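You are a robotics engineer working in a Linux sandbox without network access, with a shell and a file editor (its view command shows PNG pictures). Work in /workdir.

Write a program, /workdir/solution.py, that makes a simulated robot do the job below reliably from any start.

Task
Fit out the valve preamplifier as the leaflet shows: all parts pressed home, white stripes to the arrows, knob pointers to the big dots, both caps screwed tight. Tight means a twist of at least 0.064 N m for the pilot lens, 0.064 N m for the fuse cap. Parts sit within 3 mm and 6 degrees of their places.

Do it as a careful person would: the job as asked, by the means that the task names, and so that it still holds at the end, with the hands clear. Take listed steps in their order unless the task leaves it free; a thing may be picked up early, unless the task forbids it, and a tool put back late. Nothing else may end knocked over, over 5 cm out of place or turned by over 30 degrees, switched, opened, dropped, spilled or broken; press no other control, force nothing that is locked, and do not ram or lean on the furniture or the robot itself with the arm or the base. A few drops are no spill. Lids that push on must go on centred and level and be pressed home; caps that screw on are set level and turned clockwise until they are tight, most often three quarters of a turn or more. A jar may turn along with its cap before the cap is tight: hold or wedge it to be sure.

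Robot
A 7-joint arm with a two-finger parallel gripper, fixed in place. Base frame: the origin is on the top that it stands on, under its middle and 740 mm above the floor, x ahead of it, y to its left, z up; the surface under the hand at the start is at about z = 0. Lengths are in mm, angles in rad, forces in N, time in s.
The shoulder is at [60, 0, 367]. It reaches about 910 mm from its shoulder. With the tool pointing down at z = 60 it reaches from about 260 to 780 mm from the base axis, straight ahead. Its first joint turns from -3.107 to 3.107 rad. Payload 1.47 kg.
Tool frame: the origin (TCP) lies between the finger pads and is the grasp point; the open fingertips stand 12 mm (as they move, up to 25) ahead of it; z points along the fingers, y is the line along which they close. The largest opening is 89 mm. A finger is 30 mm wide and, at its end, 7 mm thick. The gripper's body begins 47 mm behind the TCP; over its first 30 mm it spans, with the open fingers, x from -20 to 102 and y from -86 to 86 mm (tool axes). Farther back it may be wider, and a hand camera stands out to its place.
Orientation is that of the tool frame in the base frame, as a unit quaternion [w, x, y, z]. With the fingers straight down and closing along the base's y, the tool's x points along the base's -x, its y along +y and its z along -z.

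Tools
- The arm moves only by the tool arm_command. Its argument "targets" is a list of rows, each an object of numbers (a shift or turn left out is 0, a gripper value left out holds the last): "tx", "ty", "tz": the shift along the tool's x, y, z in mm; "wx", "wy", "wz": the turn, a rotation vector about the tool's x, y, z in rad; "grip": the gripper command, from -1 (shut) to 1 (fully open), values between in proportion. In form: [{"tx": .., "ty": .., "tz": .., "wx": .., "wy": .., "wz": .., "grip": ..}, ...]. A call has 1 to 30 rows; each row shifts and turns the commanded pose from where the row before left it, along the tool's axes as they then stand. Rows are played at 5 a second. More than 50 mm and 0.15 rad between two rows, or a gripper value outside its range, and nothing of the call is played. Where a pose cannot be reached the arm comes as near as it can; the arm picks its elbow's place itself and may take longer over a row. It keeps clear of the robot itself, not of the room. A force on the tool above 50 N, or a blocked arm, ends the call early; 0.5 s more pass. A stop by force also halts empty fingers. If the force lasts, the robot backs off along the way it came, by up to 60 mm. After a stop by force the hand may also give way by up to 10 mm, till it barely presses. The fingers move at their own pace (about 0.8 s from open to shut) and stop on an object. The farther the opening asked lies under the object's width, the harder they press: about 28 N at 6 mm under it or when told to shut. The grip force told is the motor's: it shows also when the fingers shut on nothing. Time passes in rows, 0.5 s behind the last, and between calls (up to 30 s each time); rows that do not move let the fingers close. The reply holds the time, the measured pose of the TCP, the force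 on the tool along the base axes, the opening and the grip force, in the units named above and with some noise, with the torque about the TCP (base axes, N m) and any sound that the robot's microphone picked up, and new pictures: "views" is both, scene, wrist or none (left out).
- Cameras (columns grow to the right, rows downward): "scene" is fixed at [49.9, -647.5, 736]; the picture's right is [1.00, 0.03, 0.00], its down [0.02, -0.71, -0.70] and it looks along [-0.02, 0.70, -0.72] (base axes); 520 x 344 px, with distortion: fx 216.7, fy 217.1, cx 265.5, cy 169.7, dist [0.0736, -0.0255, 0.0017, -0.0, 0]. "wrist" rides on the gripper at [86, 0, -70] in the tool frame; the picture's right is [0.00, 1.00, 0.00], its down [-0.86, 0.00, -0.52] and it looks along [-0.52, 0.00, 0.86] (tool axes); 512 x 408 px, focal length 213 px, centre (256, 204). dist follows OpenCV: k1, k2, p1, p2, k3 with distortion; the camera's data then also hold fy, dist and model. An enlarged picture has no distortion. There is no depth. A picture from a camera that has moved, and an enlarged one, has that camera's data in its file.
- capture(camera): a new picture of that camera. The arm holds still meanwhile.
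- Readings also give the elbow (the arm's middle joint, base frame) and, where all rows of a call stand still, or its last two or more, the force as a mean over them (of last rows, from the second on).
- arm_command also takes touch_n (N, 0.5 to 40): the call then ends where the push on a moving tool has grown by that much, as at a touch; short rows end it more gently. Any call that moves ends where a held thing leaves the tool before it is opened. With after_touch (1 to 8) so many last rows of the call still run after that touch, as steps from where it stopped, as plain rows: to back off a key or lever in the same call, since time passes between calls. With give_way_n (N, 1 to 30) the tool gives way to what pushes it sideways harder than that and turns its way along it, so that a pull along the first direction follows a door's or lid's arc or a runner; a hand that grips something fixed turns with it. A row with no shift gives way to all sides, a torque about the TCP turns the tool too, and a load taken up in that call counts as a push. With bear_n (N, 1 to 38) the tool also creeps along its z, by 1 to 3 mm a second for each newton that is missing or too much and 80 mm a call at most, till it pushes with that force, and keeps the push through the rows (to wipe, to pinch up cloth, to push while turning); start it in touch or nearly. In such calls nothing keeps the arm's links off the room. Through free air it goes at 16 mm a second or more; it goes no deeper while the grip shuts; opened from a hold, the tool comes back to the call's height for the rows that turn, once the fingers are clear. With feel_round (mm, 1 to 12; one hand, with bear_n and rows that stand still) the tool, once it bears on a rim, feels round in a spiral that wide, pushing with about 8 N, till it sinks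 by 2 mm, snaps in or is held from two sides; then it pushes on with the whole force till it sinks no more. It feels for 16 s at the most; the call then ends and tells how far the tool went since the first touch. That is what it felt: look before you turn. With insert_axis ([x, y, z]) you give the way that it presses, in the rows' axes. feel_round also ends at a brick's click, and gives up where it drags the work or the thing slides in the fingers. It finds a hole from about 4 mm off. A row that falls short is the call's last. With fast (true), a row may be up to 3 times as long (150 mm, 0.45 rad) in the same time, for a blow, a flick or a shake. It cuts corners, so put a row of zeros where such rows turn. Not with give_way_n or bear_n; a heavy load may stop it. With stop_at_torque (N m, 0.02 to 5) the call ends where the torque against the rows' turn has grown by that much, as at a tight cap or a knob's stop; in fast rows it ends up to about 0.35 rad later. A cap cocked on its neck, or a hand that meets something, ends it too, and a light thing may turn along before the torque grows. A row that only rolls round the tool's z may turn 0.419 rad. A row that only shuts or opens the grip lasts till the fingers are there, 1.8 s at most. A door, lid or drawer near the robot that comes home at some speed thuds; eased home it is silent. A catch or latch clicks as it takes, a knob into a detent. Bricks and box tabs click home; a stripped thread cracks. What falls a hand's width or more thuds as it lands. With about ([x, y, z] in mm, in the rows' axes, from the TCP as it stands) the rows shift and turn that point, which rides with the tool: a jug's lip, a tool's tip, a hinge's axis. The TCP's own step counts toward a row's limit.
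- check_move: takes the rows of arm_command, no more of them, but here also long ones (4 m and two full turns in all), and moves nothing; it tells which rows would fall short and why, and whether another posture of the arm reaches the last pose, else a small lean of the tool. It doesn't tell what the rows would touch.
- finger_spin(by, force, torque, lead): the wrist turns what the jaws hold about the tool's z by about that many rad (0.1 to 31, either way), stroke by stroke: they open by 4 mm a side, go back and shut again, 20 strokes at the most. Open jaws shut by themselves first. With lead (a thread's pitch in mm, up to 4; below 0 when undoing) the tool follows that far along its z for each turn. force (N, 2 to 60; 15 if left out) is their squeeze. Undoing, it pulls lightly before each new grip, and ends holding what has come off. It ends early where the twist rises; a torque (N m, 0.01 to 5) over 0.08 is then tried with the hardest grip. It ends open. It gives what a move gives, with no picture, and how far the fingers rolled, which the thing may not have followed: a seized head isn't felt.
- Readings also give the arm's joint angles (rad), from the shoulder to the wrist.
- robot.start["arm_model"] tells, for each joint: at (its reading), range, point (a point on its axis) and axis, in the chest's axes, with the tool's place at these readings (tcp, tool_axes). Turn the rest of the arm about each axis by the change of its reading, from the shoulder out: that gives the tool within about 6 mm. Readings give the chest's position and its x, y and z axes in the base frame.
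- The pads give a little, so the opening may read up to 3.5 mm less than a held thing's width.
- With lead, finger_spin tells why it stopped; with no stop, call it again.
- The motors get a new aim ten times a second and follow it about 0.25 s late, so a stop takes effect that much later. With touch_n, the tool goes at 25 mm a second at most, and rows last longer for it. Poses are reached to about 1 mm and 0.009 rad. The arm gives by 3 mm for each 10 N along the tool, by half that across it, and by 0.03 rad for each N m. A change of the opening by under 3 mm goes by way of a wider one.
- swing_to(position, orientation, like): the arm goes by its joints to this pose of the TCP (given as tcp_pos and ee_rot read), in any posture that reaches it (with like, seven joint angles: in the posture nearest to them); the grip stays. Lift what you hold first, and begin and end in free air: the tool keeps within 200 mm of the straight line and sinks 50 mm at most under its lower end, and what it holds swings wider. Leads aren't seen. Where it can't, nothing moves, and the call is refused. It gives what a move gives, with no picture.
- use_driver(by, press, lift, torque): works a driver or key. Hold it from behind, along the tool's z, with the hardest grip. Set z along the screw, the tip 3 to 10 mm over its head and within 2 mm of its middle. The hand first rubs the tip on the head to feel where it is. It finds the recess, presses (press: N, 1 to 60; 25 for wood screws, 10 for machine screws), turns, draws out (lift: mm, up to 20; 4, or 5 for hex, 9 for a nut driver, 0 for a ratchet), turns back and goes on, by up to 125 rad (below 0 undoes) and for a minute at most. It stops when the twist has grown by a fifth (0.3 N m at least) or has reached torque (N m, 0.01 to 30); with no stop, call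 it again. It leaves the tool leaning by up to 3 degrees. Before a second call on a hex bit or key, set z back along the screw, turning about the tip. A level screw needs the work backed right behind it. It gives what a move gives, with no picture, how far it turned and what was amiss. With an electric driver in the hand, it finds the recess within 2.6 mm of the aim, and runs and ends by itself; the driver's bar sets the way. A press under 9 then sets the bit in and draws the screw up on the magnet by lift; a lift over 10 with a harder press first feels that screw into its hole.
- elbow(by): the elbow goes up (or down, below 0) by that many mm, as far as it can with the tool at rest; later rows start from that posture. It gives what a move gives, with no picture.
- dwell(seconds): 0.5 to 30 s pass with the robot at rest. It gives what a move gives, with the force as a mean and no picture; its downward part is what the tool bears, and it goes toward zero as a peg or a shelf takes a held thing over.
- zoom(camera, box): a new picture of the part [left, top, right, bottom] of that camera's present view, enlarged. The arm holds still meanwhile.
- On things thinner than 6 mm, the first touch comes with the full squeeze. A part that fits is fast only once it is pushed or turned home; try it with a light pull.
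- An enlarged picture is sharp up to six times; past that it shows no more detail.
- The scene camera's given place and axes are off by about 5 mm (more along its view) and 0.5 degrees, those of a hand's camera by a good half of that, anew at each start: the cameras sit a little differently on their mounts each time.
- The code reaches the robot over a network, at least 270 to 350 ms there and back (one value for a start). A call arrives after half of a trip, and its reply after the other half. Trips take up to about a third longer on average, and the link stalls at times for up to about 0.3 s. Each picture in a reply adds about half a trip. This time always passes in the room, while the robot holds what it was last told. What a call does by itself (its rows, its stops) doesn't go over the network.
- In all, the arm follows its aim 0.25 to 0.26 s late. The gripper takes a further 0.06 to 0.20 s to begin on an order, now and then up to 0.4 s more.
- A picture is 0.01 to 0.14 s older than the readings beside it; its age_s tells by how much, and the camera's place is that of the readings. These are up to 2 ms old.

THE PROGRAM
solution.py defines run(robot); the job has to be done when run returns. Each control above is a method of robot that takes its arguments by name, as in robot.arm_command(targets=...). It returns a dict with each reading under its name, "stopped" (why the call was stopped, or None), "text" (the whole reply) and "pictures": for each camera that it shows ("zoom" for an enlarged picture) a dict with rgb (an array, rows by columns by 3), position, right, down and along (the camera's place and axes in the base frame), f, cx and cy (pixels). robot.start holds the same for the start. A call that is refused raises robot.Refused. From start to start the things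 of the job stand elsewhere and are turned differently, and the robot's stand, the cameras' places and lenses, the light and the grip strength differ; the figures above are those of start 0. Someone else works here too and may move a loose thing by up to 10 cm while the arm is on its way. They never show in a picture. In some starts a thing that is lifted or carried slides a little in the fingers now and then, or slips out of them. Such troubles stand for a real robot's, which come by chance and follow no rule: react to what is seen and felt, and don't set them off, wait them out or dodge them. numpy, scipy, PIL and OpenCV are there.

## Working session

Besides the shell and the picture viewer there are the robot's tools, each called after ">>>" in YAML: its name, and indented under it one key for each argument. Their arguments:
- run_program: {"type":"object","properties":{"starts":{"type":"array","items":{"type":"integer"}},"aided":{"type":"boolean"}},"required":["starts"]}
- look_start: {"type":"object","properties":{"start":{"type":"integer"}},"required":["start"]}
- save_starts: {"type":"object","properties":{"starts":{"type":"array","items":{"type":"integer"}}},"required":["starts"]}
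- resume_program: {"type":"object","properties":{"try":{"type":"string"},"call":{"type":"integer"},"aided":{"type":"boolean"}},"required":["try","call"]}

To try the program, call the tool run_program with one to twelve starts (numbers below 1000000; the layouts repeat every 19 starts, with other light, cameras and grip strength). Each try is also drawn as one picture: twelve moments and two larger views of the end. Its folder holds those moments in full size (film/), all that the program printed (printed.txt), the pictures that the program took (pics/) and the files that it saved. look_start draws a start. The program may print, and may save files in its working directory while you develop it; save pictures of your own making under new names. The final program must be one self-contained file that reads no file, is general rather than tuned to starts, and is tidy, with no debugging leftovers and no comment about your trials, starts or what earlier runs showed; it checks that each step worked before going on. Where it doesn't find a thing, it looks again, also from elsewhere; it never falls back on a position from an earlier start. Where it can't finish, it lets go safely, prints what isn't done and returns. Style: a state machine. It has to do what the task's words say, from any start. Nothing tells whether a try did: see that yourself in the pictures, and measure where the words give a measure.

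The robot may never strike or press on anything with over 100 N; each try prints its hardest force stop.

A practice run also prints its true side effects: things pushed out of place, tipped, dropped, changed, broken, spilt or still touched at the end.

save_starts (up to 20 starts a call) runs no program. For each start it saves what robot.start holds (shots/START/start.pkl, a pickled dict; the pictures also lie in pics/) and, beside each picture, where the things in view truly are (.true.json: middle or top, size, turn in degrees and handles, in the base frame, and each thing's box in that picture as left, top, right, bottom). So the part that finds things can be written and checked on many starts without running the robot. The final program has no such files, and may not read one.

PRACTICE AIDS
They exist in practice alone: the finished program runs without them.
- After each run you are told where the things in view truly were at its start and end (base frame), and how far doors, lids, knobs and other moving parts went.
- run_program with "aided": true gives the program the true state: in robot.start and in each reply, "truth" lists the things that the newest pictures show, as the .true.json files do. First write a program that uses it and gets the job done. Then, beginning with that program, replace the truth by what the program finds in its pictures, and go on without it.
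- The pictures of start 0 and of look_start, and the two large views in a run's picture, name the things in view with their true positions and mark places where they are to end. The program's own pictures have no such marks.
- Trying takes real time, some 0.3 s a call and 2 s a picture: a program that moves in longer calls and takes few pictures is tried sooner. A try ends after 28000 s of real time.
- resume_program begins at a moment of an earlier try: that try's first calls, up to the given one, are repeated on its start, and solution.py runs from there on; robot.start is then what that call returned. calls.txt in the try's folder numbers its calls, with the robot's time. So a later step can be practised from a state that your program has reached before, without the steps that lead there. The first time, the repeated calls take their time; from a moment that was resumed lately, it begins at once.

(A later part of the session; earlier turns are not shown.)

>>> run_program:
  starts: [78,66,68,69,70,71,72,73,74,82]
  aided: true

```text
start 78: the program ran to its end; ended at 1967 s after 1052 calls; force stops 0; side effects: none; picture: runs/024_start78/film.png
truly, at the start (base frame, mm): preamplifier chassis middle [255.0, 355.0, 56.0], turned -92.0 degrees; cartridge fuse middle [259.0, 93.0, 16.0], turned 53.0 degrees; short glass valve middle [151.0, 684.0, 39.0], turned -158.0 degrees; short glass valve middle [441.0, 584.0, 39.0], turned -23.0 degrees; short glass valve middle [102.0, 485.0, 39.0], turned 177.0 degrees; tall glass valve middle [447.0, 499.0, 19.0], turned -176.0 degrees; tall glass valve middle [112.0, 587.0, 19.0], turned -46.0 degrees; rectifier glass valve middle [-1.0, 579.0, 47.0], turned 149.0 degrees; input transformer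 middle [485.0, 654.0, 35.0], turned -73.0 degrees; output transformer middle [470.0, 719.0, 35.0], turned -148.0 degrees; valve shield middle [423.0, 395.0, 43.0], turned -165.0 degrees; valve shield middle [389.0, 14.0, 43.0], turned -49.0 degrees; valve shield middle [524.0, 9.0, 43.0], turned 132.0 degrees; pointer knob middle [326.0, -70.0, 10.0], turned 81.0 degrees; pointer knob middle [46.0, 383.0, 10.0], turned -14.0 degrees; pointer knob middle [345.0, 148.0, 10.0], turned 49.0 degrees
truly, at the end (base frame, mm): preamplifier chassis middle [255.0, 354.0, 56.0], turned -92.0 degrees; short glass valve middle [259.0, 290.0, 95.0], turned -92.0 degrees; tall glass valve middle [328.0, 412.0, 109.0], turned -96.0 degrees; tall glass valve middle [330.0, 480.0, 109.0], turned -92.0 degrees; rectifier glass valve middle [325.0, 344.0, 103.0], turned -91.0 degrees; input transformer middle [266.0, 482.0, 91.0], turned -94.0 degrees; output transformer middle [256.0, 226.0, 91.0], turned -92.0 degrees; valve shield middle [264.0, 418.0, 97.0], turned 124.0 degrees; valve shield middle [259.0, 290.0, 97.0], turned 178.0 degrees; valve shield middle [261.0, 354.0, 97.0], turned -62.0 degrees; pointer knob middle [186.0, 276.0, 66.0], turned -91.0 degrees; pointer knob middle [188.0, 330.0, 66.0], turned -91.0 degrees; pointer knob middle [190.0, 384.0, 66.0], turned -91.0 degrees; pointer knob middle [193.0, 438.0, 66.0], turned -93.0 degrees; pilot lens middle [195.0, 492.0, 74.0], turned -143.0 degrees; fuse cap middle [184.0, 222.0, 78.0], turned 151.0 degrees
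fitted 19 t 1966.6 cpu 460 MB 229

start 66: the program ran to its end; ended at 2162 s after 1193 calls; force stops 0; side effects: amp fuse cap is still touched; picture: runs/024_start66/film.png
truly, at the start (base frame, mm): preamplifier chassis middle [335.0, -208.0, 56.0], turned 180.0 degrees; short glass valve middle [693.0, -393.0, 39.0], turned 62.0 degrees; short glass valve middle [635.0, -360.0, 39.0], turned -106.0 degrees; short glass valve middle [450.0, -379.0, 39.0], turned -121.0 degrees; tall glass valve middle [737.0, -292.0, 19.0], turned -4.0 degrees; tall glass valve middle [580.0, -395.0, 19.0], turned 0.0 degrees; rectifier glass valve middle [377.0, -371.0, 47.0], turned 154.0 degrees; input transformer middle [590.0, -12.0, 35.0], turned -50.0 degrees; output transformer middle [484.0, -34.0, 35.0], turned -91.0 degrees; valve shield middle [211.0, -39.0, 43.0], turned -79.0 degrees; valve shield middle [197.0, -376.0, 43.0], turned 32.0 degrees; valve shield middle [44.0, -317.0, 43.0], turned 83.0 degrees; pointer knob middle [-76.0, -489.0, 10.0], turned 153.0 degrees; pointer knob middle [338.0, -61.0, 10.0], turned -159.0 degrees; pointer knob middle [64.0, -258.0, 10.0], turned 101.0 degrees; pointer knob middle [135.0, -189.0, 10.0], turned -82.0 degrees
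truly, at the end (base frame, mm): preamplifier chassis middle [334.0, -207.0, 56.0], turned -180.0 degrees; tall glass valve middle [394.0, -277.0, 109.0], turned -180.0 degrees; tall glass valve middle [462.0, -276.0, 109.0], turned -178.0 degrees; rectifier glass valve middle [326.0, -277.0, 103.0], turned -179.0 degrees; input transformer middle [462.0, -212.0, 91.0], turned 180.0 degrees; output transformer middle [206.0, -213.0, 91.0], turned 180.0 degrees; valve shield middle [334.0, -213.0, 97.0], turned 122.0 degrees; valve shield middle [270.0, -213.0, 97.0], turned 127.0 degrees; valve shield middle [398.0, -213.0, 97.0], turned -145.0 degrees; pointer knob middle [253.0, -141.0, 66.0], turned -179.0 degrees; pointer knob middle [361.0, -141.0, 66.0], turned -179.0 degrees; pointer knob middle [307.0, -141.0, 66.0], turned -180.0 degrees; pointer knob middle [415.0, -141.0, 66.0], turned 179.0 degrees; pilot lens middle [469.0, -140.0, 74.0], turned 171.0 degrees; fuse cap middle [563.0, 20.0, 14.0], turned -121.0 degrees; valve block middle [625.0, -220.0, 10.0], turned 180.0 degrees
   self.reply = getattr(self.robot, control)(**arguments)
                 ~~~~~~~~~~~~~~~~~~~~~~~~~~~~^^^^^^^^^^^^^
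  File "solution.py", line 2427, in f
    if time.time()-s.t0>3900: raise RuntimeError('watchdog')
                              ^^^^^^^^^^^^^^^^^^^^^^^^^^^^^^
RuntimeError: watchdog

fitted 18 t 2161.6 cpu 531 MB 225

start 68: the program ran to its end; ended at 1210 s after 667 calls; force stops 0; side effects: none; picture: runs/024_start68/film.png
truly, at the start (base frame, mm): preamplifier chassis middle [258.0, 298.0, 56.0], turned -93.0 degrees; short glass valve middle [-4.0, 377.0, 39.0], turned 32.0 degrees; short glass valve middle [88.0, 667.0, 39.0], turned 171.0 degrees; short glass valve middle [456.0, 649.0, 39.0], turned 112.0 degrees; tall glass valve middle [338.0, 635.0, 59.0], turned -110.0 degrees; tall glass valve middle [111.0, 514.0, 18.0], turned -76.0 degrees; rectifier glass valve middle [438.0, 447.0, 47.0], turned -152.0 degrees; input transformer middle [23.0, 599.0, 35.0], turned -23.0 degrees; output transformer middle [509.0, 552.0, 35.0], turned -122.0 degrees; valve shield middle [508.0, 14.0, 43.0], turned 172.0 degrees; valve shield middle [437.0, 86.0, 43.0], turned 113.0 degrees; valve shield middle [374.0, -170.0, 43.0], turned 48.0 degrees; pointer knob middle [404.0, 228.0, 10.0], turned 65.0 degrees; pointer knob middle [436.0, 301.0, 10.0], turned -116.0 degrees; pointer knob middle [314.0, 89.0, 10.0], turned 138.0 degrees; pointer knob middle [455.0, -127.0, 10.0], turned -125.0 degrees
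truly, at the end (base frame, mm): preamplifier chassis middle [258.0, 298.0, 56.0], turned -93.0 degrees; short glass valve middle [267.0, 361.0, 95.0], turned -92.0 degrees; tall glass valve middle [331.0, 355.0, 109.0], turned -93.0 degrees; tall glass valve middle [334.0, 423.0, 109.0], turned -93.0 degrees; rectifier glass valve middle [328.0, 287.0, 103.0], turned -94.0 degrees; input transformer middle [270.0, 425.0, 91.0], turned -93.0 degrees; output transformer middle [509.0, 552.0, 35.0], turned -122.0 degrees; valve shield middle [264.0, 298.0, 97.0], turned 62.0 degrees; valve shield middle [262.0, 234.0, 97.0], turned 49.0 degrees; valve shield middle [267.0, 361.0, 97.0], turned 156.0 degrees; pointer knob middle [404.0, 228.0, 10.0], turned 65.0 degrees; pointer knob middle [436.0, 301.0, 10.0], turned -116.0 degrees; pointer knob middle [314.0, 89.0, 10.0], turned 138.0 degrees; pointer knob middle [455.0, -127.0, 10.0], turned -125.0 degrees; pilot lens middle [423.0, -55.0, 16.0], turned -140.0 degrees; fuse cap middle [225.0, -21.0, 12.0], turned 36.0 degrees
fitted 10 t 1210.1 cpu 438 MB 257

start 69: the program ran to its end; ended at 2152 s after 1284 calls; force stops 0; side effects: none; picture: runs/024_start69/film.png
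truly, at the start (base frame, mm): preamplifier chassis middle [275.0, 190.0, 56.0], turned -90.0 degrees; short glass valve middle [72.0, 346.0, 39.0], turned 28.0 degrees; short glass valve middle [112.0, 614.0, 39.0], turned 40.0 degrees; short glass valve middle [420.0, 590.0, 39.0], turned -84.0 degrees; tall glass valve middle [194.0, 635.0, 21.0], turned 24.0 degrees; tall glass valve middle [150.0, 398.0, 19.0], turned 5.0 degrees; rectifier glass valve middle [413.0, 482.0, 47.0], turned -63.0 degrees; input transformer middle [431.0, 331.0, 35.0], turned 70.0 degrees; output transformer middle [503.0, 448.0, 35.0], turned 148.0 degrees; valve shield middle [322.0, -46.0, 43.0], turned -164.0 degrees; valve shield middle [423.0, 224.0, 43.0], turned 71.0 degrees; valve shield middle [379.0, -189.0, 43.0], turned 113.0 degrees; pointer knob middle [414.0, 41.0, 10.0], turned -76.0 degrees; pointer knob middle [427.0, -40.0, 10.0], turned -175.0 degrees; pointer knob middle [390.0, -100.0, 10.0], turned 94.0 degrees; pointer knob middle [211.0, -204.0, 10.0], turned 32.0 degrees
truly, at the end (base frame, mm): preamplifier chassis middle [274.0, 190.0, 56.0], turned -90.0 degrees; tall glass valve middle [344.0, 250.0, 109.0], turned -90.0 degrees; tall glass valve middle [344.0, 318.0, 109.0], turned -90.0 degrees; rectifier glass valve middle [344.0, 182.0, 103.0], turned -91.0 degrees; input transformer middle [280.0, 318.0, 91.0], turned -88.0 degrees; output transformer middle [281.0, 62.0, 91.0], turned -92.0 degrees; valve shield middle [281.0, 126.0, 97.0], turned 110.0 degrees; valve shield middle [280.0, 254.0, 97.0], turned 4.0 degrees; valve shield middle [280.0, 190.0, 97.0], turned 39.0 degrees; pointer knob middle [36.0, 502.0, 13.0], turned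 75.0 degrees; pointer knob middle [208.0, 163.0, 66.0], turned -90.0 degrees; pointer knob middle [208.0, 217.0, 66.0], turned -90.0 degrees; pointer knob middle [208.0, 271.0, 66.0], turned -92.0 degrees; pilot bulb middle [423.0, 167.0, 14.0], turned -101.0 degrees; pilot lens middle [299.0, -130.0, 16.0], turned -84.0 degrees; fuse cap middle [471.0, -232.0, 12.0], turned 95.0 degrees
   self.reply = getattr(self.robot, control)(**arguments)
                 ~~~~~~~~~~~~~~~~~~~~~~~~~~~~^^^^^^^^^^^^^
  File "solution.py", line 2427, in f
    if time.time()-s.t0>3900: raise RuntimeError('watchdog')
                              ^^^^^^^^^^^^^^^^^^^^^^^^^^^^^^
RuntimeError: watchdog

fitted 14 t 2151.7 cpu 552 MB 280

start 70: the program ran to its end; ended at 1556 s after 819 calls; force stops 0; side effects: none; picture: runs/024_start70/film.png
truly, at the start (base frame, mm): preamplifier chassis middle [275.0, 340.0, 56.0], turned -90.0 degrees; short glass valve middle [415.0, 702.0, 39.0], turned -38.0 degrees; short glass valve middle [35.0, 378.0, 39.0], turned -144.0 degrees; short glass valve middle [421.0, 575.0, 39.0], turned -105.0 degrees; tall glass valve middle [119.0, 627.0, 18.0], turned -104.0 degrees; tall glass valve middle [443.0, 430.0, 19.0], turned -178.0 degrees; rectifier glass valve middle [123.0, 738.0, 47.0], turned -150.0 degrees; input transformer middle [499.0, 611.0, 35.0], turned -34.0 degrees; output transformer middle [191.0, 738.0, 35.0], turned -10.0 degrees; valve shield middle [431.0, 174.0, 43.0], turned -144.0 degrees; valve shield middle [270.0, -128.0, 43.0], turned -80.0 degrees; valve shield middle [247.0, -51.0, 43.0], turned -145.0 degrees; pointer knob middle [113.0, 349.0, 10.0], turned 98.0 degrees; pointer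 knob middle [416.0, 101.0, 10.0], turned -74.0 degrees; pointer knob middle [331.0, -55.0, 10.0], turned 134.0 degrees; pointer knob middle [373.0, 0.0, 10.0], turned -156.0 degrees
truly, at the end (base frame, mm): preamplifier chassis middle [274.0, 340.0, 56.0], turned -90.0 degrees; short glass valve middle [281.0, 276.0, 95.0], turned -90.0 degrees; short glass valve middle [280.0, 340.0, 95.0], turned -90.0 degrees; tall glass valve middle [344.0, 400.0, 109.0], turned -90.0 degrees; tall glass valve middle [344.0, 468.0, 109.0], turned -89.0 degrees; rectifier glass valve middle [344.0, 332.0, 103.0], turned -91.0 degrees; input transformer middle [280.0, 468.0, 91.0], turned -90.0 degrees; output transformer middle [281.0, 212.0, 91.0], turned -88.0 degrees; valve shield middle [281.0, 276.0, 97.0], turned -113.0 degrees; valve shield middle [280.0, 340.0, 97.0], turned -137.0 degrees; valve shield middle [280.0, 404.0, 97.0], turned -88.0 degrees; pointer knob middle [208.0, 421.0, 66.0], turned -89.0 degrees; pointer knob middle [208.0, 367.0, 66.0], turned -87.0 degrees; pointer knob middle [208.0, 313.0, 66.0], turned -87.0 degrees; pointer knob middle [209.0, 259.0, 66.0], turned -90.0 degrees; pilot lens middle [208.0, 475.0, 74.0], turned 151.0 degrees
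fitted 19 t 1556.3 cpu 367 MB 234

start 71: the program ran to its end; ended at 1560 s after 823 calls; force stops 0; side effects: none; picture: runs/024_start71/film.png
truly, at the start (base frame, mm): preamplifier chassis middle [275.0, 390.0, 56.0], turned -90.0 degrees; short glass valve middle [48.0, 720.0, 39.0], turned 147.0 degrees; short glass valve middle [122.0, 387.0, 39.0], turned 45.0 degrees; short glass valve middle [114.0, 745.0, 39.0], turned -109.0 degrees; tall glass valve middle [433.0, 630.0, 19.0], turned 147.0 degrees; tall glass valve middle [92.0, 464.0, 19.0], turned 94.0 degrees; rectifier glass valve middle [109.0, 617.0, 47.0], turned -55.0 degrees; input transformer middle [270.0, 615.0, 41.0], turned -60.0 degrees; output transformer middle [427.0, 342.0, 35.0], turned 87.0 degrees; valve shield middle [293.0, 113.0, 43.0], turned 133.0 degrees; valve shield middle [534.0, 50.0, 43.0], turned 147.0 degrees; valve shield middle [466.0, 20.0, 43.0], turned -96.0 degrees; pointer knob middle [282.0, 2.0, 10.0], turned 167.0 degrees; pointer knob middle [359.0, 37.0, 10.0], turned 72.0 degrees; pointer knob middle [356.0, -55.0, 10.0], turned 110.0 degrees; pointer knob middle [384.0, 96.0, 10.0], turned 50.0 degrees
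truly, at the end (base frame, mm): preamplifier chassis middle [275.0, 390.0, 56.0], turned -90.0 degrees; short glass valve middle [281.0, 454.0, 95.0], turned -91.0 degrees; short glass valve middle [281.0, 326.0, 95.0], turned -88.0 degrees; short glass valve middle [281.0, 390.0, 95.0], turned -89.0 degrees; tall glass valve middle [345.0, 450.0, 109.0], turned -90.0 degrees; tall glass valve middle [345.0, 518.0, 109.0], turned -91.0 degrees; rectifier glass valve middle [345.0, 382.0, 103.0], turned -90.0 degrees; input transformer middle [281.0, 518.0, 91.0], turned -90.0 degrees; output transformer middle [281.0, 262.0, 91.0], turned -90.0 degrees; valve shield middle [281.0, 454.0, 97.0], turned 125.0 degrees; valve shield middle [281.0, 390.0, 97.0], turned -136.0 degrees; valve shield middle [281.0, 326.0, 97.0], turned 14.0 degrees; pointer knob middle [209.0, 309.0, 66.0], turned -92.0 degrees; pointer knob middle [209.0, 417.0, 66.0], turned -90.0 degrees; pointer knob middle [209.0, 363.0, 66.0], turned -90.0 degrees; pointer knob middle [209.0, 471.0, 66.0], turned -87.0 degrees
fitted 19 t 1559.8 cpu 391 MB 225

start 72: the program ran to its end; ended at 2176 s after 1074 calls; force stops 0; side effects: none; picture: runs/024_start72/film.png
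truly, at the start (base frame, mm): preamplifier chassis middle [390.0, -275.0, 56.0], turned 180.0 degrees; short glass valve middle [633.0, -18.0, 39.0], turned 127.0 degrees; short glass valve middle [603.0, -122.0, 39.0], turned 116.0 degrees; short glass valve middle [371.0, -70.0, 39.0], turned -172.0 degrees; tall glass valve middle [695.0, -398.0, 19.0], turned -76.0 degrees; tall glass valve middle [448.0, -47.0, 19.0], turned 126.0 degrees; rectifier glass valve middle [702.0, -489.0, 47.0], turned -75.0 degrees; input transformer middle [760.0, -122.0, 35.0], turned -139.0 degrees; output transformer middle [594.0, -426.0, 18.0], turned -3.0 degrees; valve shield middle [-17.0, -386.0, 43.0], turned -177.0 degrees; valve shield middle [59.0, -461.0, 43.0], turned 101.0 degrees; valve shield middle [65.0, -206.0, 43.0], turned -118.0 degrees; pointer knob middle [-14.0, -454.0, 10.0], turned -142.0 degrees; pointer knob middle [186.0, -364.0, 10.0], turned -161.0 degrees; pointer knob middle [151.0, -482.0, 10.0], turned 98.0 degrees; pointer knob middle [402.0, -417.0, 10.0], turned 180.0 degrees
truly, at the end (base frame, mm): preamplifier chassis middle [390.0, -275.0, 56.0], turned -180.0 degrees; cartridge fuse middle [249.0, -114.0, 16.0], turned -27.0 degrees; short glass valve middle [454.0, -281.0, 95.0], turned -179.0 degrees; tall glass valve middle [518.0, -345.0, 109.0], turned 180.0 degrees; tall glass valve middle [450.0, -345.0, 109.0], turned -180.0 degrees; rectifier glass valve middle [382.0, -345.0, 103.0], turned 180.0 degrees; input transformer middle [518.0, -281.0, 91.0], turned 179.0 degrees; output transformer middle [262.0, -281.0, 91.0], turned -179.0 degrees; valve shield middle [326.0, -281.0, 97.0], turned -16.0 degrees; valve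 shield middle [390.0, -281.0, 97.0], turned -83.0 degrees; valve shield middle [454.0, -281.0, 97.0], turned -156.0 degrees; pointer knob middle [471.0, -209.0, 66.0], turned 173.0 degrees; pointer knob middle [186.0, -364.0, 10.0], turned -161.0 degrees; pointer knob middle [151.0, -482.0, 10.0], turned 98.0 degrees; pointer knob middle [402.0, -417.0, 10.0], turned 180.0 degrees; pilot lens middle [-50.0, -286.0, 16.0], turned 152.0 degrees
solution.py", line 1738, in picture
    reply = self.arm.robot.zoom(camera="wrist", box=[int(side) for side in box])
  File "solution.py", line 2427, in f
    if time.time()-s.t0>3900: raise RuntimeError('watchdog')
                              ^^^^^^^^^^^^^^^^^^^^^^^^^^^^^^
RuntimeError: watchdog

fitted 12 t 2175.8 cpu 582 MB 218

start 73: the program ran to its end; ended at 1903 s after 1002 calls; force stops 0; side effects: none; picture: runs/024_start73/film.png
truly, at the start (base frame, mm): preamplifier chassis middle [470.0, 81.0, 56.0], turned -135.0 degrees; short glass valve middle [423.0, 412.0, 39.0], turned -105.0 degrees; short glass valve middle [641.0, 490.0, 39.0], turned -80.0 degrees; short glass valve middle [423.0, 273.0, 39.0], turned 31.0 degrees; tall glass valve middle [739.0, 180.0, 19.0], turned -35.0 degrees; tall glass valve middle [611.0, 6.0, 19.0], turned -6.0 degrees; rectifier glass valve middle [402.0, 341.0, 47.0], turned -91.0 degrees; input transformer middle [864.0, 186.0, 35.0], turned 156.0 degrees; output transformer middle [702.0, 413.0, 35.0], turned 122.0 degrees; valve shield middle [315.0, -385.0, 43.0], turned 123.0 degrees; valve shield middle [359.0, -150.0, 43.0], turned -129.0 degrees; valve shield middle [134.0, -170.0, 43.0], turned -48.0 degrees; pointer knob middle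 [370.0, 247.0, 10.0], turned 152.0 degrees; pointer knob middle [262.0, -171.0, 10.0], turned 47.0 degrees; pointer knob middle [452.0, -271.0, 10.0], turned 83.0 degrees; pointer knob middle [200.0, -137.0, 10.0], turned 108.0 degrees
truly, at the end (base frame, mm): preamplifier chassis middle [470.0, 81.0, 56.0], turned -135.0 degrees; short glass valve middle [474.0, 77.0, 95.0], turned -135.0 degrees; short glass valve middle [429.0, 32.0, 95.0], turned -134.0 degrees; short glass valve middle [520.0, 122.0, 95.0], turned -135.0 degrees; tall glass valve middle [562.0, 74.0, 109.0], turned -135.0 degrees; tall glass valve middle [610.0, 122.0, 109.0], turned -133.0 degrees; rectifier glass valve middle [514.0, 26.0, 103.0], turned -135.0 degrees; input transformer middle [565.0, 167.0, 91.0], turned -136.0 degrees; output transformer middle [384.0, -13.0, 91.0], turned -136.0 degrees; valve shield middle [429.0, 32.0, 97.0], turned 179.0 degrees; valve shield middle [520.0, 122.0, 97.0], turned 101.0 degrees; valve shield middle [474.0, 77.0, 97.0], turned 91.0 degrees; pointer knob middle [481.0, 185.0, 66.0], turned -136.0 degrees; pointer knob middle [443.0, 147.0, 66.0], turned -133.0 degrees; pointer knob middle [404.0, 109.0, 66.0], turned -135.0 degrees; pointer knob middle [366.0, 71.0, 66.0], turned -136.0 degrees
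fitted 19 t 1902.6 cpu 452 MB 234

start 74: the program ran to its end; ended at 2248 s after 1174 calls; force stops 0; side effects: none; picture: runs/024_start74/film.png
truly, at the start (base frame, mm): preamplifier chassis middle [138.0, 377.0, 56.0], turned 13.0 degrees; short glass valve middle [403.0, 704.0, 39.0], turned 67.0 degrees; short glass valve middle [77.0, 561.0, 39.0], turned -102.0 degrees; short glass valve middle [341.0, 567.0, 24.0], turned -160.0 degrees; tall glass valve middle [445.0, 469.0, 19.0], turned -150.0 degrees; tall glass valve middle [267.0, 560.0, 18.0], turned -90.0 degrees; rectifier glass valve middle [483.0, 681.0, 47.0], turned 107.0 degrees; input transformer middle [404.0, 609.0, 35.0], turned -11.0 degrees; output transformer middle [367.0, 479.0, 35.0], turned 102.0 degrees; valve shield middle [434.0, 257.0, 43.0], turned -56.0 degrees; valve shield middle [384.0, 130.0, 43.0], turned -144.0 degrees; valve shield middle [275.0, 72.0, 43.0], turned -143.0 degrees; pointer knob middle [360.0, -25.0, 10.0], turned 173.0 degrees; pointer knob middle [288.0, -20.0, 10.0], turned -51.0 degrees; pointer knob middle [469.0, 121.0, 10.0], turned 135.0 degrees; pointer knob middle [532.0, 90.0, 10.0], turned -8.0 degrees
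truly, at the end (base frame, mm): preamplifier chassis middle [142.0, 366.0, 56.0], turned 17.0 degrees; short glass valve middle [80.0, 352.0, 95.0], turned 17.0 degrees; short glass valve middle [202.0, 390.0, 95.0], turned 18.0 degrees; short glass valve middle [141.0, 371.0, 95.0], turned 20.0 degrees; tall glass valve middle [-1.0, 394.0, 109.0], turned 21.0 degrees; tall glass valve middle [64.0, 415.0, 109.0], turned 17.0 degrees; rectifier glass valve middle [129.0, 435.0, 103.0], turned 19.0 degrees; input transformer middle [18.0, 333.0, 91.0], turned 19.0 degrees; output transformer middle [263.0, 409.0, 91.0], turned 17.0 degrees; valve shield middle [202.0, 390.0, 97.0], turned -141.0 degrees; valve shield middle [141.0, 371.0, 97.0], turned 133.0 degrees; valve shield middle [80.0, 352.0, 97.0], turned -60.0 degrees; pointer knob middle [85.0, 278.0, 66.0], turned 14.0 degrees; pointer knob middle [188.0, 310.0, 66.0], turned 17.0 degrees; pointer knob middle [136.0, 294.0, 66.0], turned 15.0 degrees; pointer knob middle [239.0, 326.0, 66.0], turned 16.0 degrees
   self.reply = getattr(self.robot, control)(**arguments)
                 ~~~~~~~~~~~~~~~~~~~~~~~~~~~~^^^^^^^^^^^^^
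  File "solution.py", line 2427, in f
    if time.time()-s.t0>3900: raise RuntimeError('watchdog')
                              ^^^^^^^^^^^^^^^^^^^^^^^^^^^^^^
RuntimeError: watchdog

fitted 17 t 2247.7 cpu 535 MB 229

start 82: the program ran to its end; ended at 1173 s after 614 calls; force stops 0; side effects: none; picture: runs/024_start82/film.png
truly, at the start (base frame, mm): preamplifier chassis middle [208.0, 288.0, 56.0], turned -3.0 degrees; short glass valve middle [128.0, 435.0, 39.0], turned 152.0 degrees; short glass valve middle [194.0, 690.0, 39.0], turned 56.0 degrees; short glass valve middle [18.0, 617.0, 39.0], turned 60.0 degrees; tall glass valve middle [397.0, 663.0, 19.0], turned -170.0 degrees; tall glass valve middle [370.0, 734.0, 20.0], turned -36.0 degrees; rectifier glass valve middle [275.0, 435.0, 47.0], turned 137.0 degrees; input transformer middle [426.0, 384.0, 35.0], turned -68.0 degrees; output transformer middle [105.0, 548.0, 35.0], turned 132.0 degrees; valve shield middle [389.0, 77.0, 43.0], turned -140.0 degrees; valve shield middle [422.0, 148.0, 43.0], turned 156.0 degrees; valve shield middle [258.0, 126.0, 43.0], turned -26.0 degrees; pointer knob middle [429.0, 291.0, 10.0], turned -84.0 degrees; pointer knob middle [399.0, -55.0, 10.0], turned -154.0 degrees; pointer knob middle [416.0, 220.0, 10.0], turned -80.0 degrees; pointer knob middle [480.0, -65.0, 10.0], turned 179.0 degrees
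truly, at the end (base frame, mm): preamplifier chassis middle [207.0, 294.0, 56.0], turned -5.0 degrees; short glass valve middle [128.0, 435.0, 39.0], turned 152.0 degrees; short glass valve middle [194.0, 690.0, 39.0], turned 56.0 degrees; tall glass valve middle [84.0, 374.0, 109.0], turned -5.0 degrees; tall glass valve middle [370.0, 734.0, 20.0], turned -36.0 degrees; rectifier glass valve middle [220.0, 363.0, 103.0], turned -4.0 degrees; input transformer middle [426.0, 384.0, 35.0], turned -68.0 degrees; output transformer middle [105.0, 548.0, 35.0], turned 132.0 degrees; valve shield middle [389.0, 77.0, 43.0], turned -140.0 degrees; valve shield middle [422.0, 148.0, 43.0], turned 156.0 degrees; pointer knob middle [429.0, 291.0, 10.0], turned -84.0 degrees; pointer knob middle [399.0, -55.0, 10.0], turned -154.0 degrees; pointer knob middle [416.0, 220.0, 10.0], turned -80.0 degrees; pointer knob middle [480.0, -65.0, 10.0], turned 179.0 degrees; pilot bulb middle [343.0, -71.0, 14.0], turned -102.0 degrees; fuse cap middle [482.0, 36.0, 12.0], turned -122.0 degrees
fitted 2 t 1172.4 cpu 545 MB 268
```

```bash
cd /workdir; cp -r src tmp/src_024; awk '/== fuse cap/{f=1} f' runs/024_start66/debug.txt | cut -c1-200 | head -70
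```

```text
== fuse cap t 1922
 identify fuse cap [ -81. -330.   12.] 0.61: [('fuse cap', '0.65', '0.74'), ('fuse cap', '0.65', '0.74')]
 study fuse cap [ -81.  -330.8   12.2] [-0. -0.  1.] mark 1.00 views 2 
 straighten [-1.026, 0.051, -1.269, 2.618, 0.607, 0.712, 0.113] -> [-1.463, -0.335, -0.033, 2.169, -0.01, 1.307, 0.777]
 plan 1.4 [-133. -460.    0.] slant 0 gap 7.0 w 23.0
 still there: share 0.81 moved [-0.   0.1  0. ] mark 0.0 1.00
 take miss [-0.   0.8 -0.3] width 22.8 force [-0.3  0.   0.1] 27.9
 in hand: 0.90/0.90 [0. 0. 0.] share 0.91 moved [0.1 0.  0. ] 0.0 mark 0.0 0.00 
 trim [ 0.  -0.2] [ 0.  -0.2] [ 0.  -0.2] [ 0.  -0.2] [ 0.  -0.2] put [-0.1  0.6  0.3] [-0.4 -1.1  0.2] False
== fuse cap t 1966
 identify fuse cap [-133. -460.   12.] 0.65: [('fuse cap', '0.60', '0.60'), ('fuse cap', '0.60', '0.60')]
 study fuse cap [-133.3 -459.5   12.2] [0. 0. 1.] mark 1.00 views 2 
 plan 1.7 seat slant 0 gap 7.0 w 23.0
 still there: share 0.76 moved [ 0.1  0.1 -0. ] mark 0.0 1.00
 take miss [-0.  -0.5  0.1] width 22.7 force [ 0.5  0.7 -0.3] 27.9
carry: it found no way there; nothing moved
 recover [ 271. -212.  330.] [0.4 1.  0.2] 22.7 None [-1.414, -0.707, 0.525, 2.557, 0.349, 1.241, -2.082] 
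 straighten [-1.407, -0.714, 0.478, 2.454, 0.312, 1.353, -2.066] -> [-0.73, -0.335, -0.051, 2.168, -0.014, 1.309, -1.145]
 replan 1.2 seat
carry: it found no way there; nothing moved
 recover [ 271. -212.  330.] [-0.1  0.8  0. ] 22.7 None [-0.648, -0.609, -0.119, 2.574, -0.077, 1.169, -1.552] 
 straighten [-0.639, -0.627, -0.115, 2.47, -0.073, 1.293, -1.546] -> [-0.707, -0.335, -0.068, 2.168, -0.026, 1.309, -1.138]
 replan 1.2 seat
carry: it found no way there; nothing moved
 recover [ 272. -212.  330.] [ 0.1  0.  -0.9] 22.7 None [-0.651, -0.6, -0.117, 2.569, -0.07, 1.173, -1.546] 
 straighten [-0.644, -0.62, -0.115, 2.463, -0.068, 1.295, -1.543] -> [-0.709, -0.337, -0.065, 2.169, -0.024, 1.309, -1.133]
 replan 1.2 [563.  20.   0.]
 in hand: 0.75/0.75 [ 0.    0.   -0.05] share 0.99 moved [-0.1 -0.  -0.1] 0.1 mark 0.0 0.00 
 trim [ 1.  -0.2] [ 0.8 -0.2] [ 0.3 -0.2] [0.1 0.3] [0.1 0.3] put [ 0.  -0.   0.3] [ 0.  -0.2  0.7] False
== fuse cap t 2038
 identify fuse cap [563.  20.  12.] 0.60: [('fuse cap', '0.64', '0.57'), ('fuse cap', '0.63', '0.57')]
 study fuse cap [563.6  20.3  12.1] [-0. -0.  1.] mark 1.00 views 2 
 plan 1.3 [563.  20.   0.] slant 0 gap 7.0 w 23.0
 still there: share 0.82 moved [-0.6 -0.4 -0. ] mark 0.0 1.00
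 take miss [ 0.6  0.1 -0.3] width 22.1 force [ 0.3 -0.1  0.1] 27.6
 in hand: 0.74/0.74 [0. 0. 0.] share 0.86 moved [-0.1 -0.  -0. ] 0.0 mark 0.0 0.00 
 trim [-0.4  0.3] [-0.5  0.2] [ 0.8 -0.7] [-0.2  0.4] [1.  0.1] put [ 0.3 -0.3 -0.1] [ 0.   0.5 -0.2] False
== fuse cap t 2080
 identify fuse cap [563.  20.  12.] 0.64: [('fuse cap', '0.72', '0.69'), ('fuse cap', '0.71', '0.70')]
 study fuse cap [563.5  19.4  12.1] [ 0. -0.  1.] mark 1.00 views 2 
 plan 1.3 [563.  20.   0.] slant 0 gap 7.0 w 23.0
 still there: share 0.96 moved [-0.2  0.   0. ] mark 0.0 1.00
 take miss [ 0.5 -0.8  0. ] width 22.6 force [ 0.2 -0.1  0.3] 27.6
 in hand: 0.72/0.71 [-1.   -1.   -0.05] share 0.95 moved [-0.1 -0.  -0.2] 0.1 mark 0.0 0.00 
 trim [-0.5  0.4] [ 0.3 -0.3] [0.3 0.2] [0.3 0.2] [0.3 0.2] put [ 0.1 -0.2  0.2] [0.1 0.8 0.6] False
== fuse cap t 2123
 identify fuse cap [563.  20.  12.] 0.72: [('fuse cap', '0.71', '0.72'), ('fuse cap', '0.71', '0.73')]
 study fuse cap [563.3  19.7  12.1] [0. 0. 1.] mark 1.00 views 2 
 plan 1.3 [563.  20.   0.] slant 0 gap 7.0 w 23.0
 still there: share 0.96 moved [-0.3  0.1  0. ] mark 0.0 1.00
 take miss [ 0.2 -0.7 -0.7] width 22.4 force [-0.1 -0.2  0.1] 27.6
 in hand: 0.74/0.74 [-1.    0.   -0.05] share 0.93 moved [-0.3  0.  -0.4] 0.1 mark 0.0 0.00 
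 trim [-0.1 -0.7] [ 0.1 -0.4] [ 0.2 -0.4] [-0.1  0.6]Traceback (most recent call last):
  File "solution.py", line 2436, in run
    try: job.run()
         ~~~~~~~^^
  File "solution.py", line 2034, in run
    state = getattr(self, "on_" + state.name.lower())()
  File "solution.py", line 2267, in on_put
    free = free and arm.trim(put.shifted(Z * (target.depth + 3)), touch_n=5)
                    ~~~~~~~~^^^^^^^^^^^^^^^^^^^^^^^^^^^^^^^^^^^^^^^^^^^^^^^^
  File "solution.py", line 283, in trim
    if norm((self.pose.p - goal.p)[:2]) > 0.4 and not self.follow([self.pose.blend(goal, 0.7)], **options):
                                                      ~~~~~~~~~~~^^^^^^^^^^^^^^^^^^^^^^^^^^^^^^^^^^^^^^^^^
  File "solution.py", line 270, in follow
    return all(self.call("arm_command", targets=rows[first:first + 30], **options) for first in range(0, len(rows), 30))
  File "solution.py", line 270, in <genexpr>
    return all(self.call("arm_command", targets=rows[first:first + 30], **options) for first in range(0, len(rows), 30))
               ~~~~~~~~~^^^^^^^^^^^^^^^^^^^^^^^^^^^^^^^^^^^^^^^^^^^^^^^^^^^^^^^^^^
  File "solution.py", line 245, in call
```

```bash
cd /workdir; awk '/== output trans/{f=1} f' runs/024_start68/debug.txt | cut -c1-200 | head -30
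```

```text
== output transformer t 1009
 identify output transformer [484. 534.  67.] 0.12: []
== output transformer t 1018
 straighten [-0.311, 0.744, 1.03, 2.255, 0.073, 0.101, -0.04] -> [0.784, -0.335, 0.031, 2.169, 0.014, 1.307, 0.379]
 identify output transformer [225. 843.  14.] 0.08: []
== output transformer t 1034
 identify output transformer [198. 635.  42.] 0.04: [('black knob', '0.14', '0.05'), ('red knob', '0.13', '0.05')]
== output transformer t 1042
 identify output transformer [204. 575.  42.] 0.04: [('black knob', '0.15', '0.11'), ('red knob', '0.13', '0.11'), ('fuse cap', '0.12', '0.18')]
== output transformer t 1049
 identify output transformer [268. 637.  42.] 0.03: [('black knob', '0.12', '0.04')]
== output transformer t 1057
search: there is no free way for the hand
 recover [362. 582. 141.] [0.8 0.1 0.3] 89.0 None [0.927, 0.939, 0.094, 1.192, 0.286, 1.122, 0.066] None
 straighten [0.909, 0.869, 0.096, 1.201, 0.281, 1.185, 0.07] -> [1.007, -0.335, 0.061, 2.169, 0.019, 1.307, 0.279]
== output transformer t 1065
 straighten [-0.883, -0.565, -0.969, 2.328, -0.576, 1.049, 2.028] -> [-1.464, -0.335, -0.03, 2.171, -0.009, 1.306, 1.148]
 seek output transformer [260. 298.  -0.] 700 [([498.0, 529.0, 63.0], 0.17), ([503.0, 541.0, 67.0], 0.14), ([496.0, 522.0, 68.0], 0.13), ([492.0, 515.0, 68.0], 0.11)]
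== output transformer t 1137
 straighten [-0.147, -1.274, -0.962, 2.36, -0.922, 1.749, -0.691] -> [-1.436, -0.339, -0.054, 2.171, -0.017, 1.307, -1.143]
 identify output transformer [498. 529.  63.] 0.17: [('fuse', '0.16', '0.14'), ('fuse cap', '0.14', '0.34'), ('black knob', '0.12', '0.26')]
 study fuse cap [486.9 536.5  64.8] [ 0.69 -0.73 -0.  ] mark 1.00 views 2 
== output transformer t 1188
 identify output transformer [225. 839.  20.] 0.08: [('fuse', '0.19', '0.36')]
== output transformer t 1200
search: there is no free way for the hand
 recover [147. 752. 120.] [0.5 0.1 0.9] 89.0 None [1.67, 1.059, -0.197, 1.22, -0.757, 0.559, 0.358] None
 straighten [1.707, 0.976, -0.183, 1.267, -0.752, 0.613, 0.354] -> [1.429, -0.339, 0.051, 2.173, 0.014, 1.304, -0.374]
== output transformer t 1209
Not done: output transformer, gain knob, bass knob, treble knob, level knob, bulb, fuse, pilot lens, fuse cap
```

```bash
cd /workdir; grep -n "swing_to\|check_move" runs/024_start66/texts.txt | tail -32 | cut -c1-480 | grep -v "every row is in reach" | tail -12; grep -n "flipped" runs/024_start*/debug.txt | cut -c1-200
```

```text
968:968 swing_to 1747.8 [86.8, -379.8, 399.9] [0.6, -0.2, -0.1] 88.7 [-1.435, -0.339, -0.058, 2.171, -0.017, 1.302, -0.269] | 
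1038:1038 swing_to 1936.5 [86.6, -379.2, 399.9] [0.3, 0.1, -0.7] 89.0 [-1.463, -0.335, -0.033, 2.169, -0.01, 1.307, 0.777] | 
1081:1082 swing_to 2003.6 [328.3, -269.1, 400.0] [-0.1, -0.5, 0.2] 22.7 [-0.73, -0.335, -0.051, 2.168, -0.014, 1.309, -1.145] | 
1086:1088 swing_to 2011.6 [327.9, -269.3, 399.7] [0.0, -0.2, -1.1] 22.7 [-0.707, -0.335, -0.068, 2.168, -0.026, 1.309, -1.138] | 
1091:1094 swing_to 2019.8 [328.1, -268.8, 400.3] [0.5, -0.4, -0.2] 22.7 [-0.709, -0.337, -0.065, 2.169, -0.024, 1.309, -1.133] | 
runs/024_start66/debug.txt:254: flipped [-1.744, -0.101, 0.89, 2.101, -3.054, -1.103, 1.468]
```

```bash
cd /workdir; awk '/== gain knob/{f=1} f' runs/024_start69/debug.txt | cut -c1-190 | grep -v "^ straighten" | head -120
```

```text
== gain knob t 1240
 identify black knob [414.  40.  10.] 0.64: [('black knob', '0.49', '0.64'), ('black knob', '0.48', '0.60'), ('fuse cap', '0.37', '0.31'), ('red knob', '0.23', '0.64')]
 study black knob [413.5  41.   10.2] [-0.  0.  1.] mark 0.86 views 2 TRUE[ 0.5  0.  -0.2] tilt 0/0 yaw 2.4
 plan 1.9 [ 36. 502.   0.] slant 15 gap 7.0 w 22
 still there: share 0.70 moved [0. 0. 0.] mark 3.0 0.77
 take miss [-0.1 -0.6  1. ] width 21.3 force [0.2 0.6 0. ] 27.8
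 in hand: 0.76/0.76 [0. 0. 0.] share 0.64 moved [ 0.1 -0.   0.2] 0.0 mark 0.0 0.00 TRUE[-0.7  0.1  0.3] tilt 2/0 yaw 0.2
 trim [-0.5 -0.3] [ 0.4 -0.5] [0.3 0.6] [0.3 0.6] [0.3 0.5] put [-0.8  0.7  0.5] [-0.7  0.3  1. ] False
== gain knob t 1295
 identify black knob [ 36. 502.  10.] 0.49: [('black knob', '0.60', '0.72'), ('black knob', '0.60', '0.72'), ('fuse cap', '0.45', '0.19'), ('red knob', '0.27', '0.72')]
 study black knob [ 35.1 502.5  10.3] [ 0. -0.  1.] mark 0.71 views 2 TRUE[-0.1  0.5 -0.3] tilt 0/0 yaw 0.8
 plan 0.3 seat slant 0 gap 7.0 w 22
 still there: share 0.76 moved [ 0.2 -0.   0. ] mark 0.2 0.77
 take miss [-0.3 -0.5  0.8] width 22.0 force [-0.9 -0.3  0.1] 27.7
carry: the arm was stopped on its way: stopped in row 12: the held thing left the tool; the commanded pose is now the measured one
 recover [ 91. 464. 202.] [ 1.2  0.1 -0.2] 0.1 stopped in row 12: the held thing left the tool; the commanded pose is now the measured one [1.518, 0.161, -0.012, 2.238, -0.005, 0.738, -1.199
 seek black knob [ 91. 464.  20.] 200 [([40.0, 504.0, 12.0], 0.4), ([41.0, 506.0, 10.0], 0.26), ([42.0, 503.0, 10.0], 0.25), ([40.0, 504.0, 12.0], 0.25)]
== gain knob t 1346
 identify black knob [ 210. -204.   10.] 0.56: [('black knob', '0.55', '0.58'), ('black knob', '0.54', '0.58'), ('fuse cap', '0.35', '0.20'), ('red knob', '0.24', '0.58')]
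 study black knob [ 210.7 -204.6   10.3] [ 0. -0.  1.] mark 0.86 views 2 TRUE[ 0.3  0.6 -0.3] tilt 0/0 yaw 0.8
 plan 0.4 seat slant 15 gap 7.0 w 22
 still there: share 0.59 moved [ 0.2  0.2 -0. ] mark 1.3 0.77
 take miss [-0.4 -0.5  0.2] width 21.5 force [-0.6  0.7  0. ] 28.3
 fixture 0.93 [-0.3  0.2  0. ] in hand: 0.72/0.72 [ 0. -1.  0.] share 0.57 moved [0.1 0.  0.3] 0.1 mark 0.0 0.00 TRUE[ 0.  -0.4 -0.6] tilt 0/0 yaw -3.3
 trim [ 1.1 -0.1] [0.4 0.1] [-0.7  0.2] [0.9 0. ] [-0.7  0.1] put [-0.9 -0.9  0.6] [2.6 0.1 1.1] False felt [-0.5 -0.9  0.1] [ 4.1  0.  -0.2] True stopped in row 2: the force on the tool cha
 seated: share 0.83 [-0.3 -0.5 -0.2] mark 6.7 0.77 TRUE[-0.9 -0.2 -0.3] tilt 0/0 yaw -3.0
 seated: share 0.85 [-0.5 -0.2  0.1] mark 5.4 0.80 TRUE[-0.9 -0.2 -0.3] tilt 0/0 yaw -3.0
 seated: share 0.82 [-0.7 -0.4  0.1] mark 4.7 0.86 TRUE[-0.9 -0.2 -0.3] tilt 0/0 yaw -3.0
the gain knob does not sit right
 identify black knob [209. 271.  66.] 1.00: [('black knob', '0.37', '0.59'), ('black knob', '0.36', '0.50'), ('fuse cap', '0.33', '0.31'), ('fuse cap', '0.29', '0.28')]
 study black knob [208.2 270.8  66.4] [-0.  0.  1.] mark 0.77 views 2 TRUE[-0.2  0.2 -0.4] tilt 0/0 yaw -0.4
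 plan 0.4 seat slant 0 gap 7.0 w 22
 still there: share 0.71 moved [-0.2  0.  -0. ] mark 2.3 0.77
 take miss [-1.1 -0.4  0. ] width 21.8 force [ 1.8  1.1 -0.3] 28.0
 fixture 0.96 [-0.9 -0.5 -0. ] in hand: 0.83/0.83 [ 0.    0.   -0.05] share 0.71 moved [ 0.1 -0.   0.2] 0.0 mark 0.0 0.00 TRUE[-0.   0.3 -0.5] tilt 0/0 yaw -1.8
 trim [ 0.8 -0.3] [ 1.  -0.4] [0.9 0.5] [-0.9  0.1] [ 0.1 -0. ] put [-0.9 -0.5 -0. ] [-0.5 -1.  -0.2] True
 seated: share 0.86 [-0.4 -0.4  0. ] mark 1.4 0.77 TRUE[-0.9 -0.2 -0.3] tilt 0/0 yaw -2.0
== bass knob t 1472
 identify red knob [389. -99.  10.] 0.59: [('red knob', '0.43', '0.52'), ('red knob', '0.43', '0.60'), ('lens', '0.26', '0.35'), ('black knob', '0.13', '0.52')]
 study red knob [390.1 -99.5  10.3] [ 0. -0.  1.] mark 0.87 views 2 TRUE[-0.1 -0.5 -0.3] tilt 0/0 yaw -0.1
 plan 0.4 seat slant 0 gap 7.0 w 22
 still there: share 0.72 moved [-0.8  0.1  0. ] mark 0.1 0.61
 take miss [-0.3 -0.5  0.4] width 21.4 force [1.  0.1 0.7] 27.9
 fixture 0.90 [-0.7 -0.5 -0. ] in hand: 0.82/0.79 [-2.    0.    0.05] share 0.72 moved [-0.2 -0.  -0.3] 0.0 mark 0.0 0.00 TRUE[ 0.7  0.3 -0.4] tilt 0/0 yaw -0.1
 trim [ 1.2 -0. ] [-0.   0.1] [-0.   0.1] [-0.   0.1] [-0.   0.1] put [-0.7 -0.3  0.5] [-4.  -1.4 -2.2] True
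 seated: share 0.90 [-0.  -0.4 -0.6] mark 4.3 0.77 TRUE[-0.9 -0.2 -0.3] tilt 0/0 yaw 0.0
 seated: share 0.87 [-0.4 -0.2 -0.1] mark 2.8 0.77 TRUE[-0.9 -0.2 -0.3] tilt 0/0 yaw 0.0
== treble knob t 1527
 identify red knob [427. -39.  10.] 0.56: [('red knob', '0.64', '0.77'), ('red knob', '0.63', '0.77'), ('lens', '0.25', '0.36'), ('black knob', '0.14', '0.78')]
 study red knob [426.8 -39.8  10.1] [-0. -0.  1.] mark 0.74 views 2 TRUE[ 0.2 -0.2 -0.1] tilt 0/0 yaw 0.9
 plan 1.1 seat slant 0 gap 7.0 w 22
 still there: share 0.72 moved [-0.1  0.2  0. ] mark 0.9 0.77
 take miss [ 0.7 -0.1  0.6] width 21.3 force [-1.1  0.6  0.8] 28.0
carry: it found no way there; nothing moved
 recover [259. 222. 328.] [-1.1  0.2  0.5] 21.3 None [0.822, -0.606, 0.023, 2.58, 0.005, 1.166, -1.777] TRUE[ 0.1  0.7 -0.2] tilt 0/0 yaw 0.9
 replan 1.0 seat
carry: it found no way there; nothing moved
 recover [262. 223. 330.] [0.  0.9 0.2] 21.3 None [0.995, -0.595, -0.136, 2.562, -0.086, 1.176, -1.696] TRUE[-0.2 -0.1  0.1] tilt 0/0 yaw 0.0
 replan 1.0 seat
carry: it found no way there; nothing moved
 recover [260. 223. 329.] [ 0.5 -1.3  0.7] 21.3 None [0.974, -0.604, -0.115, 2.573, -0.073, 1.169, -1.7] TRUE[0.3 0.  0.2] tilt 0/0 yaw 0.2
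 replan 1.2 [ 348. -314.    0.]
 in hand: 0.79/0.79 [-1.  0.  0.] share 0.66 moved [-0.3 -0.  -0.2] 0.1 mark 0.0 0.00 TRUE[ 0.5 -0.1 -0.8] tilt 0/0 yaw -0.2
 trim [-0.6 -0.2] [0.3 0.8] [-1.2 -0.5] [ 0.3 -0.5] [0.8 1.1] put [-0.4  0.   0.2] [0.1 0.3 0.2] False
== treble knob t 1606
 identify red knob [ 348. -314.   10.] 0.64: [('red knob', '0.59', '0.71'), ('red knob', '0.59', '0.71'), ('lens', '0.24', '0.32'), ('black knob', '0.20', '0.71')]
 study red knob [ 348.2 -314.1   10.1] [0. 0. 1.] mark 0.64 views 2 TRUE[-0.2  0.1 -0.1] tilt 0/0 yaw -0.7
 plan 0.5 seat slant 15 gap 7.0 w 22
 still there: share 0.61 moved [-0.1  0.2 -0. ] mark 0.1 0.77
 take miss [-0.4 -0.2 -0. ] width 21.6 force [0.  0.3 0.4] 28.1
 fixture 0.94 [-0.7 -0.3 -0. ] in hand: 0.83/0.83 [0. 0. 0.] share 0.69 moved [-0.1 -0.  -0. ] 0.1 mark 0.0 0.00 TRUE[-0.7  0.5 -0.2] tilt 0/1 yaw -0.0
 trim [-0.8 -0.6] [0.5 1.4] [-0.9 -0.5] [-0.1 -0.4] [0.9 0.5] put [-0.2 -0.7  0. ] [ 0.5 -1.4 -0.8] True
 seated: share 0.87 [-0.2 -0.2  0.1] mark 2.8 0.72 TRUE[-0.9 -0.2 -0.3] tilt 0/0 yaw 0.0
== level knob t 1654
 identify black knob [ 40. 504.  12.] 0.40: [('black knob', '0.48', '0.57'), ('black knob', '0.48', '0.57'), ('fuse cap', '0.36', '0.32'), ('black knob', '0.30', '0.25')]
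 study black knob [ 40.5 503.3  12. ] [ 0.74 -0.66 -0.13] mark 0.31 views 4 TRUE[ 0.5  0.7 -0. ] tilt 98/97
 plan 3.2 [ 26. 502.  14.] slant 90 gap 7.0 w 22
 still there: share 0.95 moved [-0.4  0.2  0.3] mark 0.0 0.00
 take miss [-0.4  0.8 -0.5] width 21.6 force [-0.4  0.2 -0.6] 27.9
 in hand: 0.64/0.64 [-1.    0.   -0.05] share 0.83 moved [-0.2  0.  -0.2] 0.1 mark 0.0 0.00 TRUE[-0.7  0.1 -0.2] tilt 90/90
 trim [ 0.2 -0.3] [ 0.2 -0.3] [ 0.2 -0.3] [ 0.2 -0.3] [ 0.2 -0.3] put [0.6 0.9 0.1] [-0.7  0.3 -0.6] False
== level knob t 1707
 identify black knob [ 36. 502.  14.] 0.48: [('black knob', '0.46', '0.54'), ('black knob', '0.46', '0.49'), ('fuse cap', '0.33', '0.37'), ('fuse cap', '0.24', '0.36')]
 study black knob [ 36.3 497.5  12.2] [ 0.98 -0.01 -0.18] mark 0.26 views 5 TRUE[-0.3 -0.5 -0.2] tilt 98/100
 plan 3.2 [ 26. 502.  14.] slant 90 gap 7.0 w 22
 still there: share 0.76 moved [ 0.  -0.  -0.3] mark 0.0 0.00
 take miss [1.6 0.1 0.7] width 21.7 force [ 0.3  0.8 -0.5] 28.6
 in hand: 0.73/0.73 [1. 1. 0.] share 0.31 moved [-0.2 -0.  -0.2] 0.0 mark 0.0 0.00 TRUE[-1.1 -0.   1. ] tilt 87/90
 trim [0.  1.2] [0.7 0.2] [-0.8 -0. ] [ 0.3 -0.3] [ 0.1 -0.2] put [0.5 0.9 0.5] [-0.9  0.   0. ] False
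== level knob t 1763
 identify black knob [ 36. 502.  14.] 0.46: [('black knob', '0.46', '0.61'), ('black knob', '0.45', '0.57'), ('fuse cap', '0.33', '0.37'), ('fuse cap', '0.29', '0.38')]
 study black knob [ 37.  496.7  12.3] [ 1.   -0.01 -0.09] mark 0.57 views 3 TRUE[-0.   0.3 -0.3] tilt 98/95
 plan 3.2 [ 26. 502.  14.] slant 90 gap 7.0 w 22
 still there: share 0.91 moved [0.1 0.1 0.3] mark 0.0 0.00
 take miss [-0.4 -0.1 -0.9] width 21.7 force [ 0.9 -0.3 -0.1] 27.5
 in hand: 0.92/0.92 [-1.  0.  0.] share 0.86 moved [-0.1  0.  -0.2] 0.0 mark 0.0 0.00 TRUE[-0.8 -0.2  0.2] tilt 92/90
 trim [ 0.6 -1.1] [-0.1 -0. ] [-0.1 -0. ] [-0.1 -0. ] [-0.1 -0. ] put [-0.3  0.7 -0.2] [ 0.  -0.1  0.8] False
== level knob t 1805
 identify black knob [ 36. 502.  14.] 0.46: [('black knob', '0.48', '0.57'), ('black knob', '0.47', '0.51'), ('fuse cap', '0.36', '0.21'), ('fuse cap', '0.34', '0.37')]
 study black knob [ 35.  497.6  12. ] [ 1.    0.01 -0.09] mark 0.57 views 3 TRUE[-0.   0.4 -0. ] tilt 98/95
 plan 3.2 [ 26. 502.  14.] slant 90 gap 7.0 w 22
 still there: share 0.91 moved [ 0.1 -0.1  0.7] mark 0.0 0.00
 take miss [-0.7  0.2  0.9] width 21.4 force [0.2 0.4 0.3] 27.5
 in hand: 0.84/0.84 [0. 0. 0.] share 0.82 moved [ 0.3 -0.   0.1] 0.0 mark 0.0 0.00 TRUE[-1.  -0.2  0.3] tilt 91/90
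 trim [-0.5 -0.8] [-0.4  1. ] [-0.4  0.8] [0.9 0.7] [ 0.1 -0. ] put [-0.3 -0.3 -0.5] [-0.3  0.1  0.6] False
== level knob t 1855
 identify black knob [ 36. 502.  14.] 0.48: [('black knob', '0.47', '0.56'), ('black knob', '0.47', '0.58'), ('fuse cap', '0.35', '0.37'), ('fuse cap', '0.33', '0.29')]
 study black knob [ 35.  497.   12.6] [ 0.98 -0.06 -0.21] mark 0.51 views 3 TRUE[ 0.  -0.  -0.6] tilt 98/102
 plan 3.2 [ 26. 502.  14.] slant 90 gap 7.0 w 22
 still there: share 0.74 moved [ 0.5  0.  -0.3] mark 0.0 0.00
 take miss [ 0.8 -0.1 -0.1] width 21.6 force [-0.5  1.   0.1] 27.6
 in hand: 0.87/0.87 [-1.    0.   -0.05] share 0.69 moved [-0. -0. -0.] 0.1 mark 0.0 0.00 TRUE[-0.4  0.  -0.2] tilt 86/90
 trim [0.8 0.3] [0.4 0.2] [ 0.1 -1.1] [-0.9  1.3] [0.6 0.9] put [-0.9 -0.4  0.8] [-0.1  0.3 -0.4] False
== level knob t 1902
 identify black knob [ 36. 502.  14.] 0.47: [('black knob', '0.47', '0.55'), ('black knob', '0.42', '0.54'), ('fuse cap', '0.34', '0.26'), ('fuse cap', '0.31', '0.36')]
 study black knob [ 36.2 495.2  12.1] [ 0.99 -0.04 -0.14] mark 0.33 views 4 TRUE[-0.2 -0.2 -0.1] tilt 98/98
 plan 3.2 [ 26. 502.  14.] slant 90 gap 7.0 w 22
 still there: share 0.91 moved [-0.4 -0.   0.6] mark 0.0 0.00
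 take miss [-1.3 -1.2 -0.2] width 21.1 force [-0.7 -0.1  0.5] 27.8
 in hand: 0.93/0.93 [1. 0. 0.] share 0.80 moved [ 0.6 -0.   0.5] 0.2 mark 0.0 0.00 TRUE[-0.4  0.4  0.8] tilt 91/90
```

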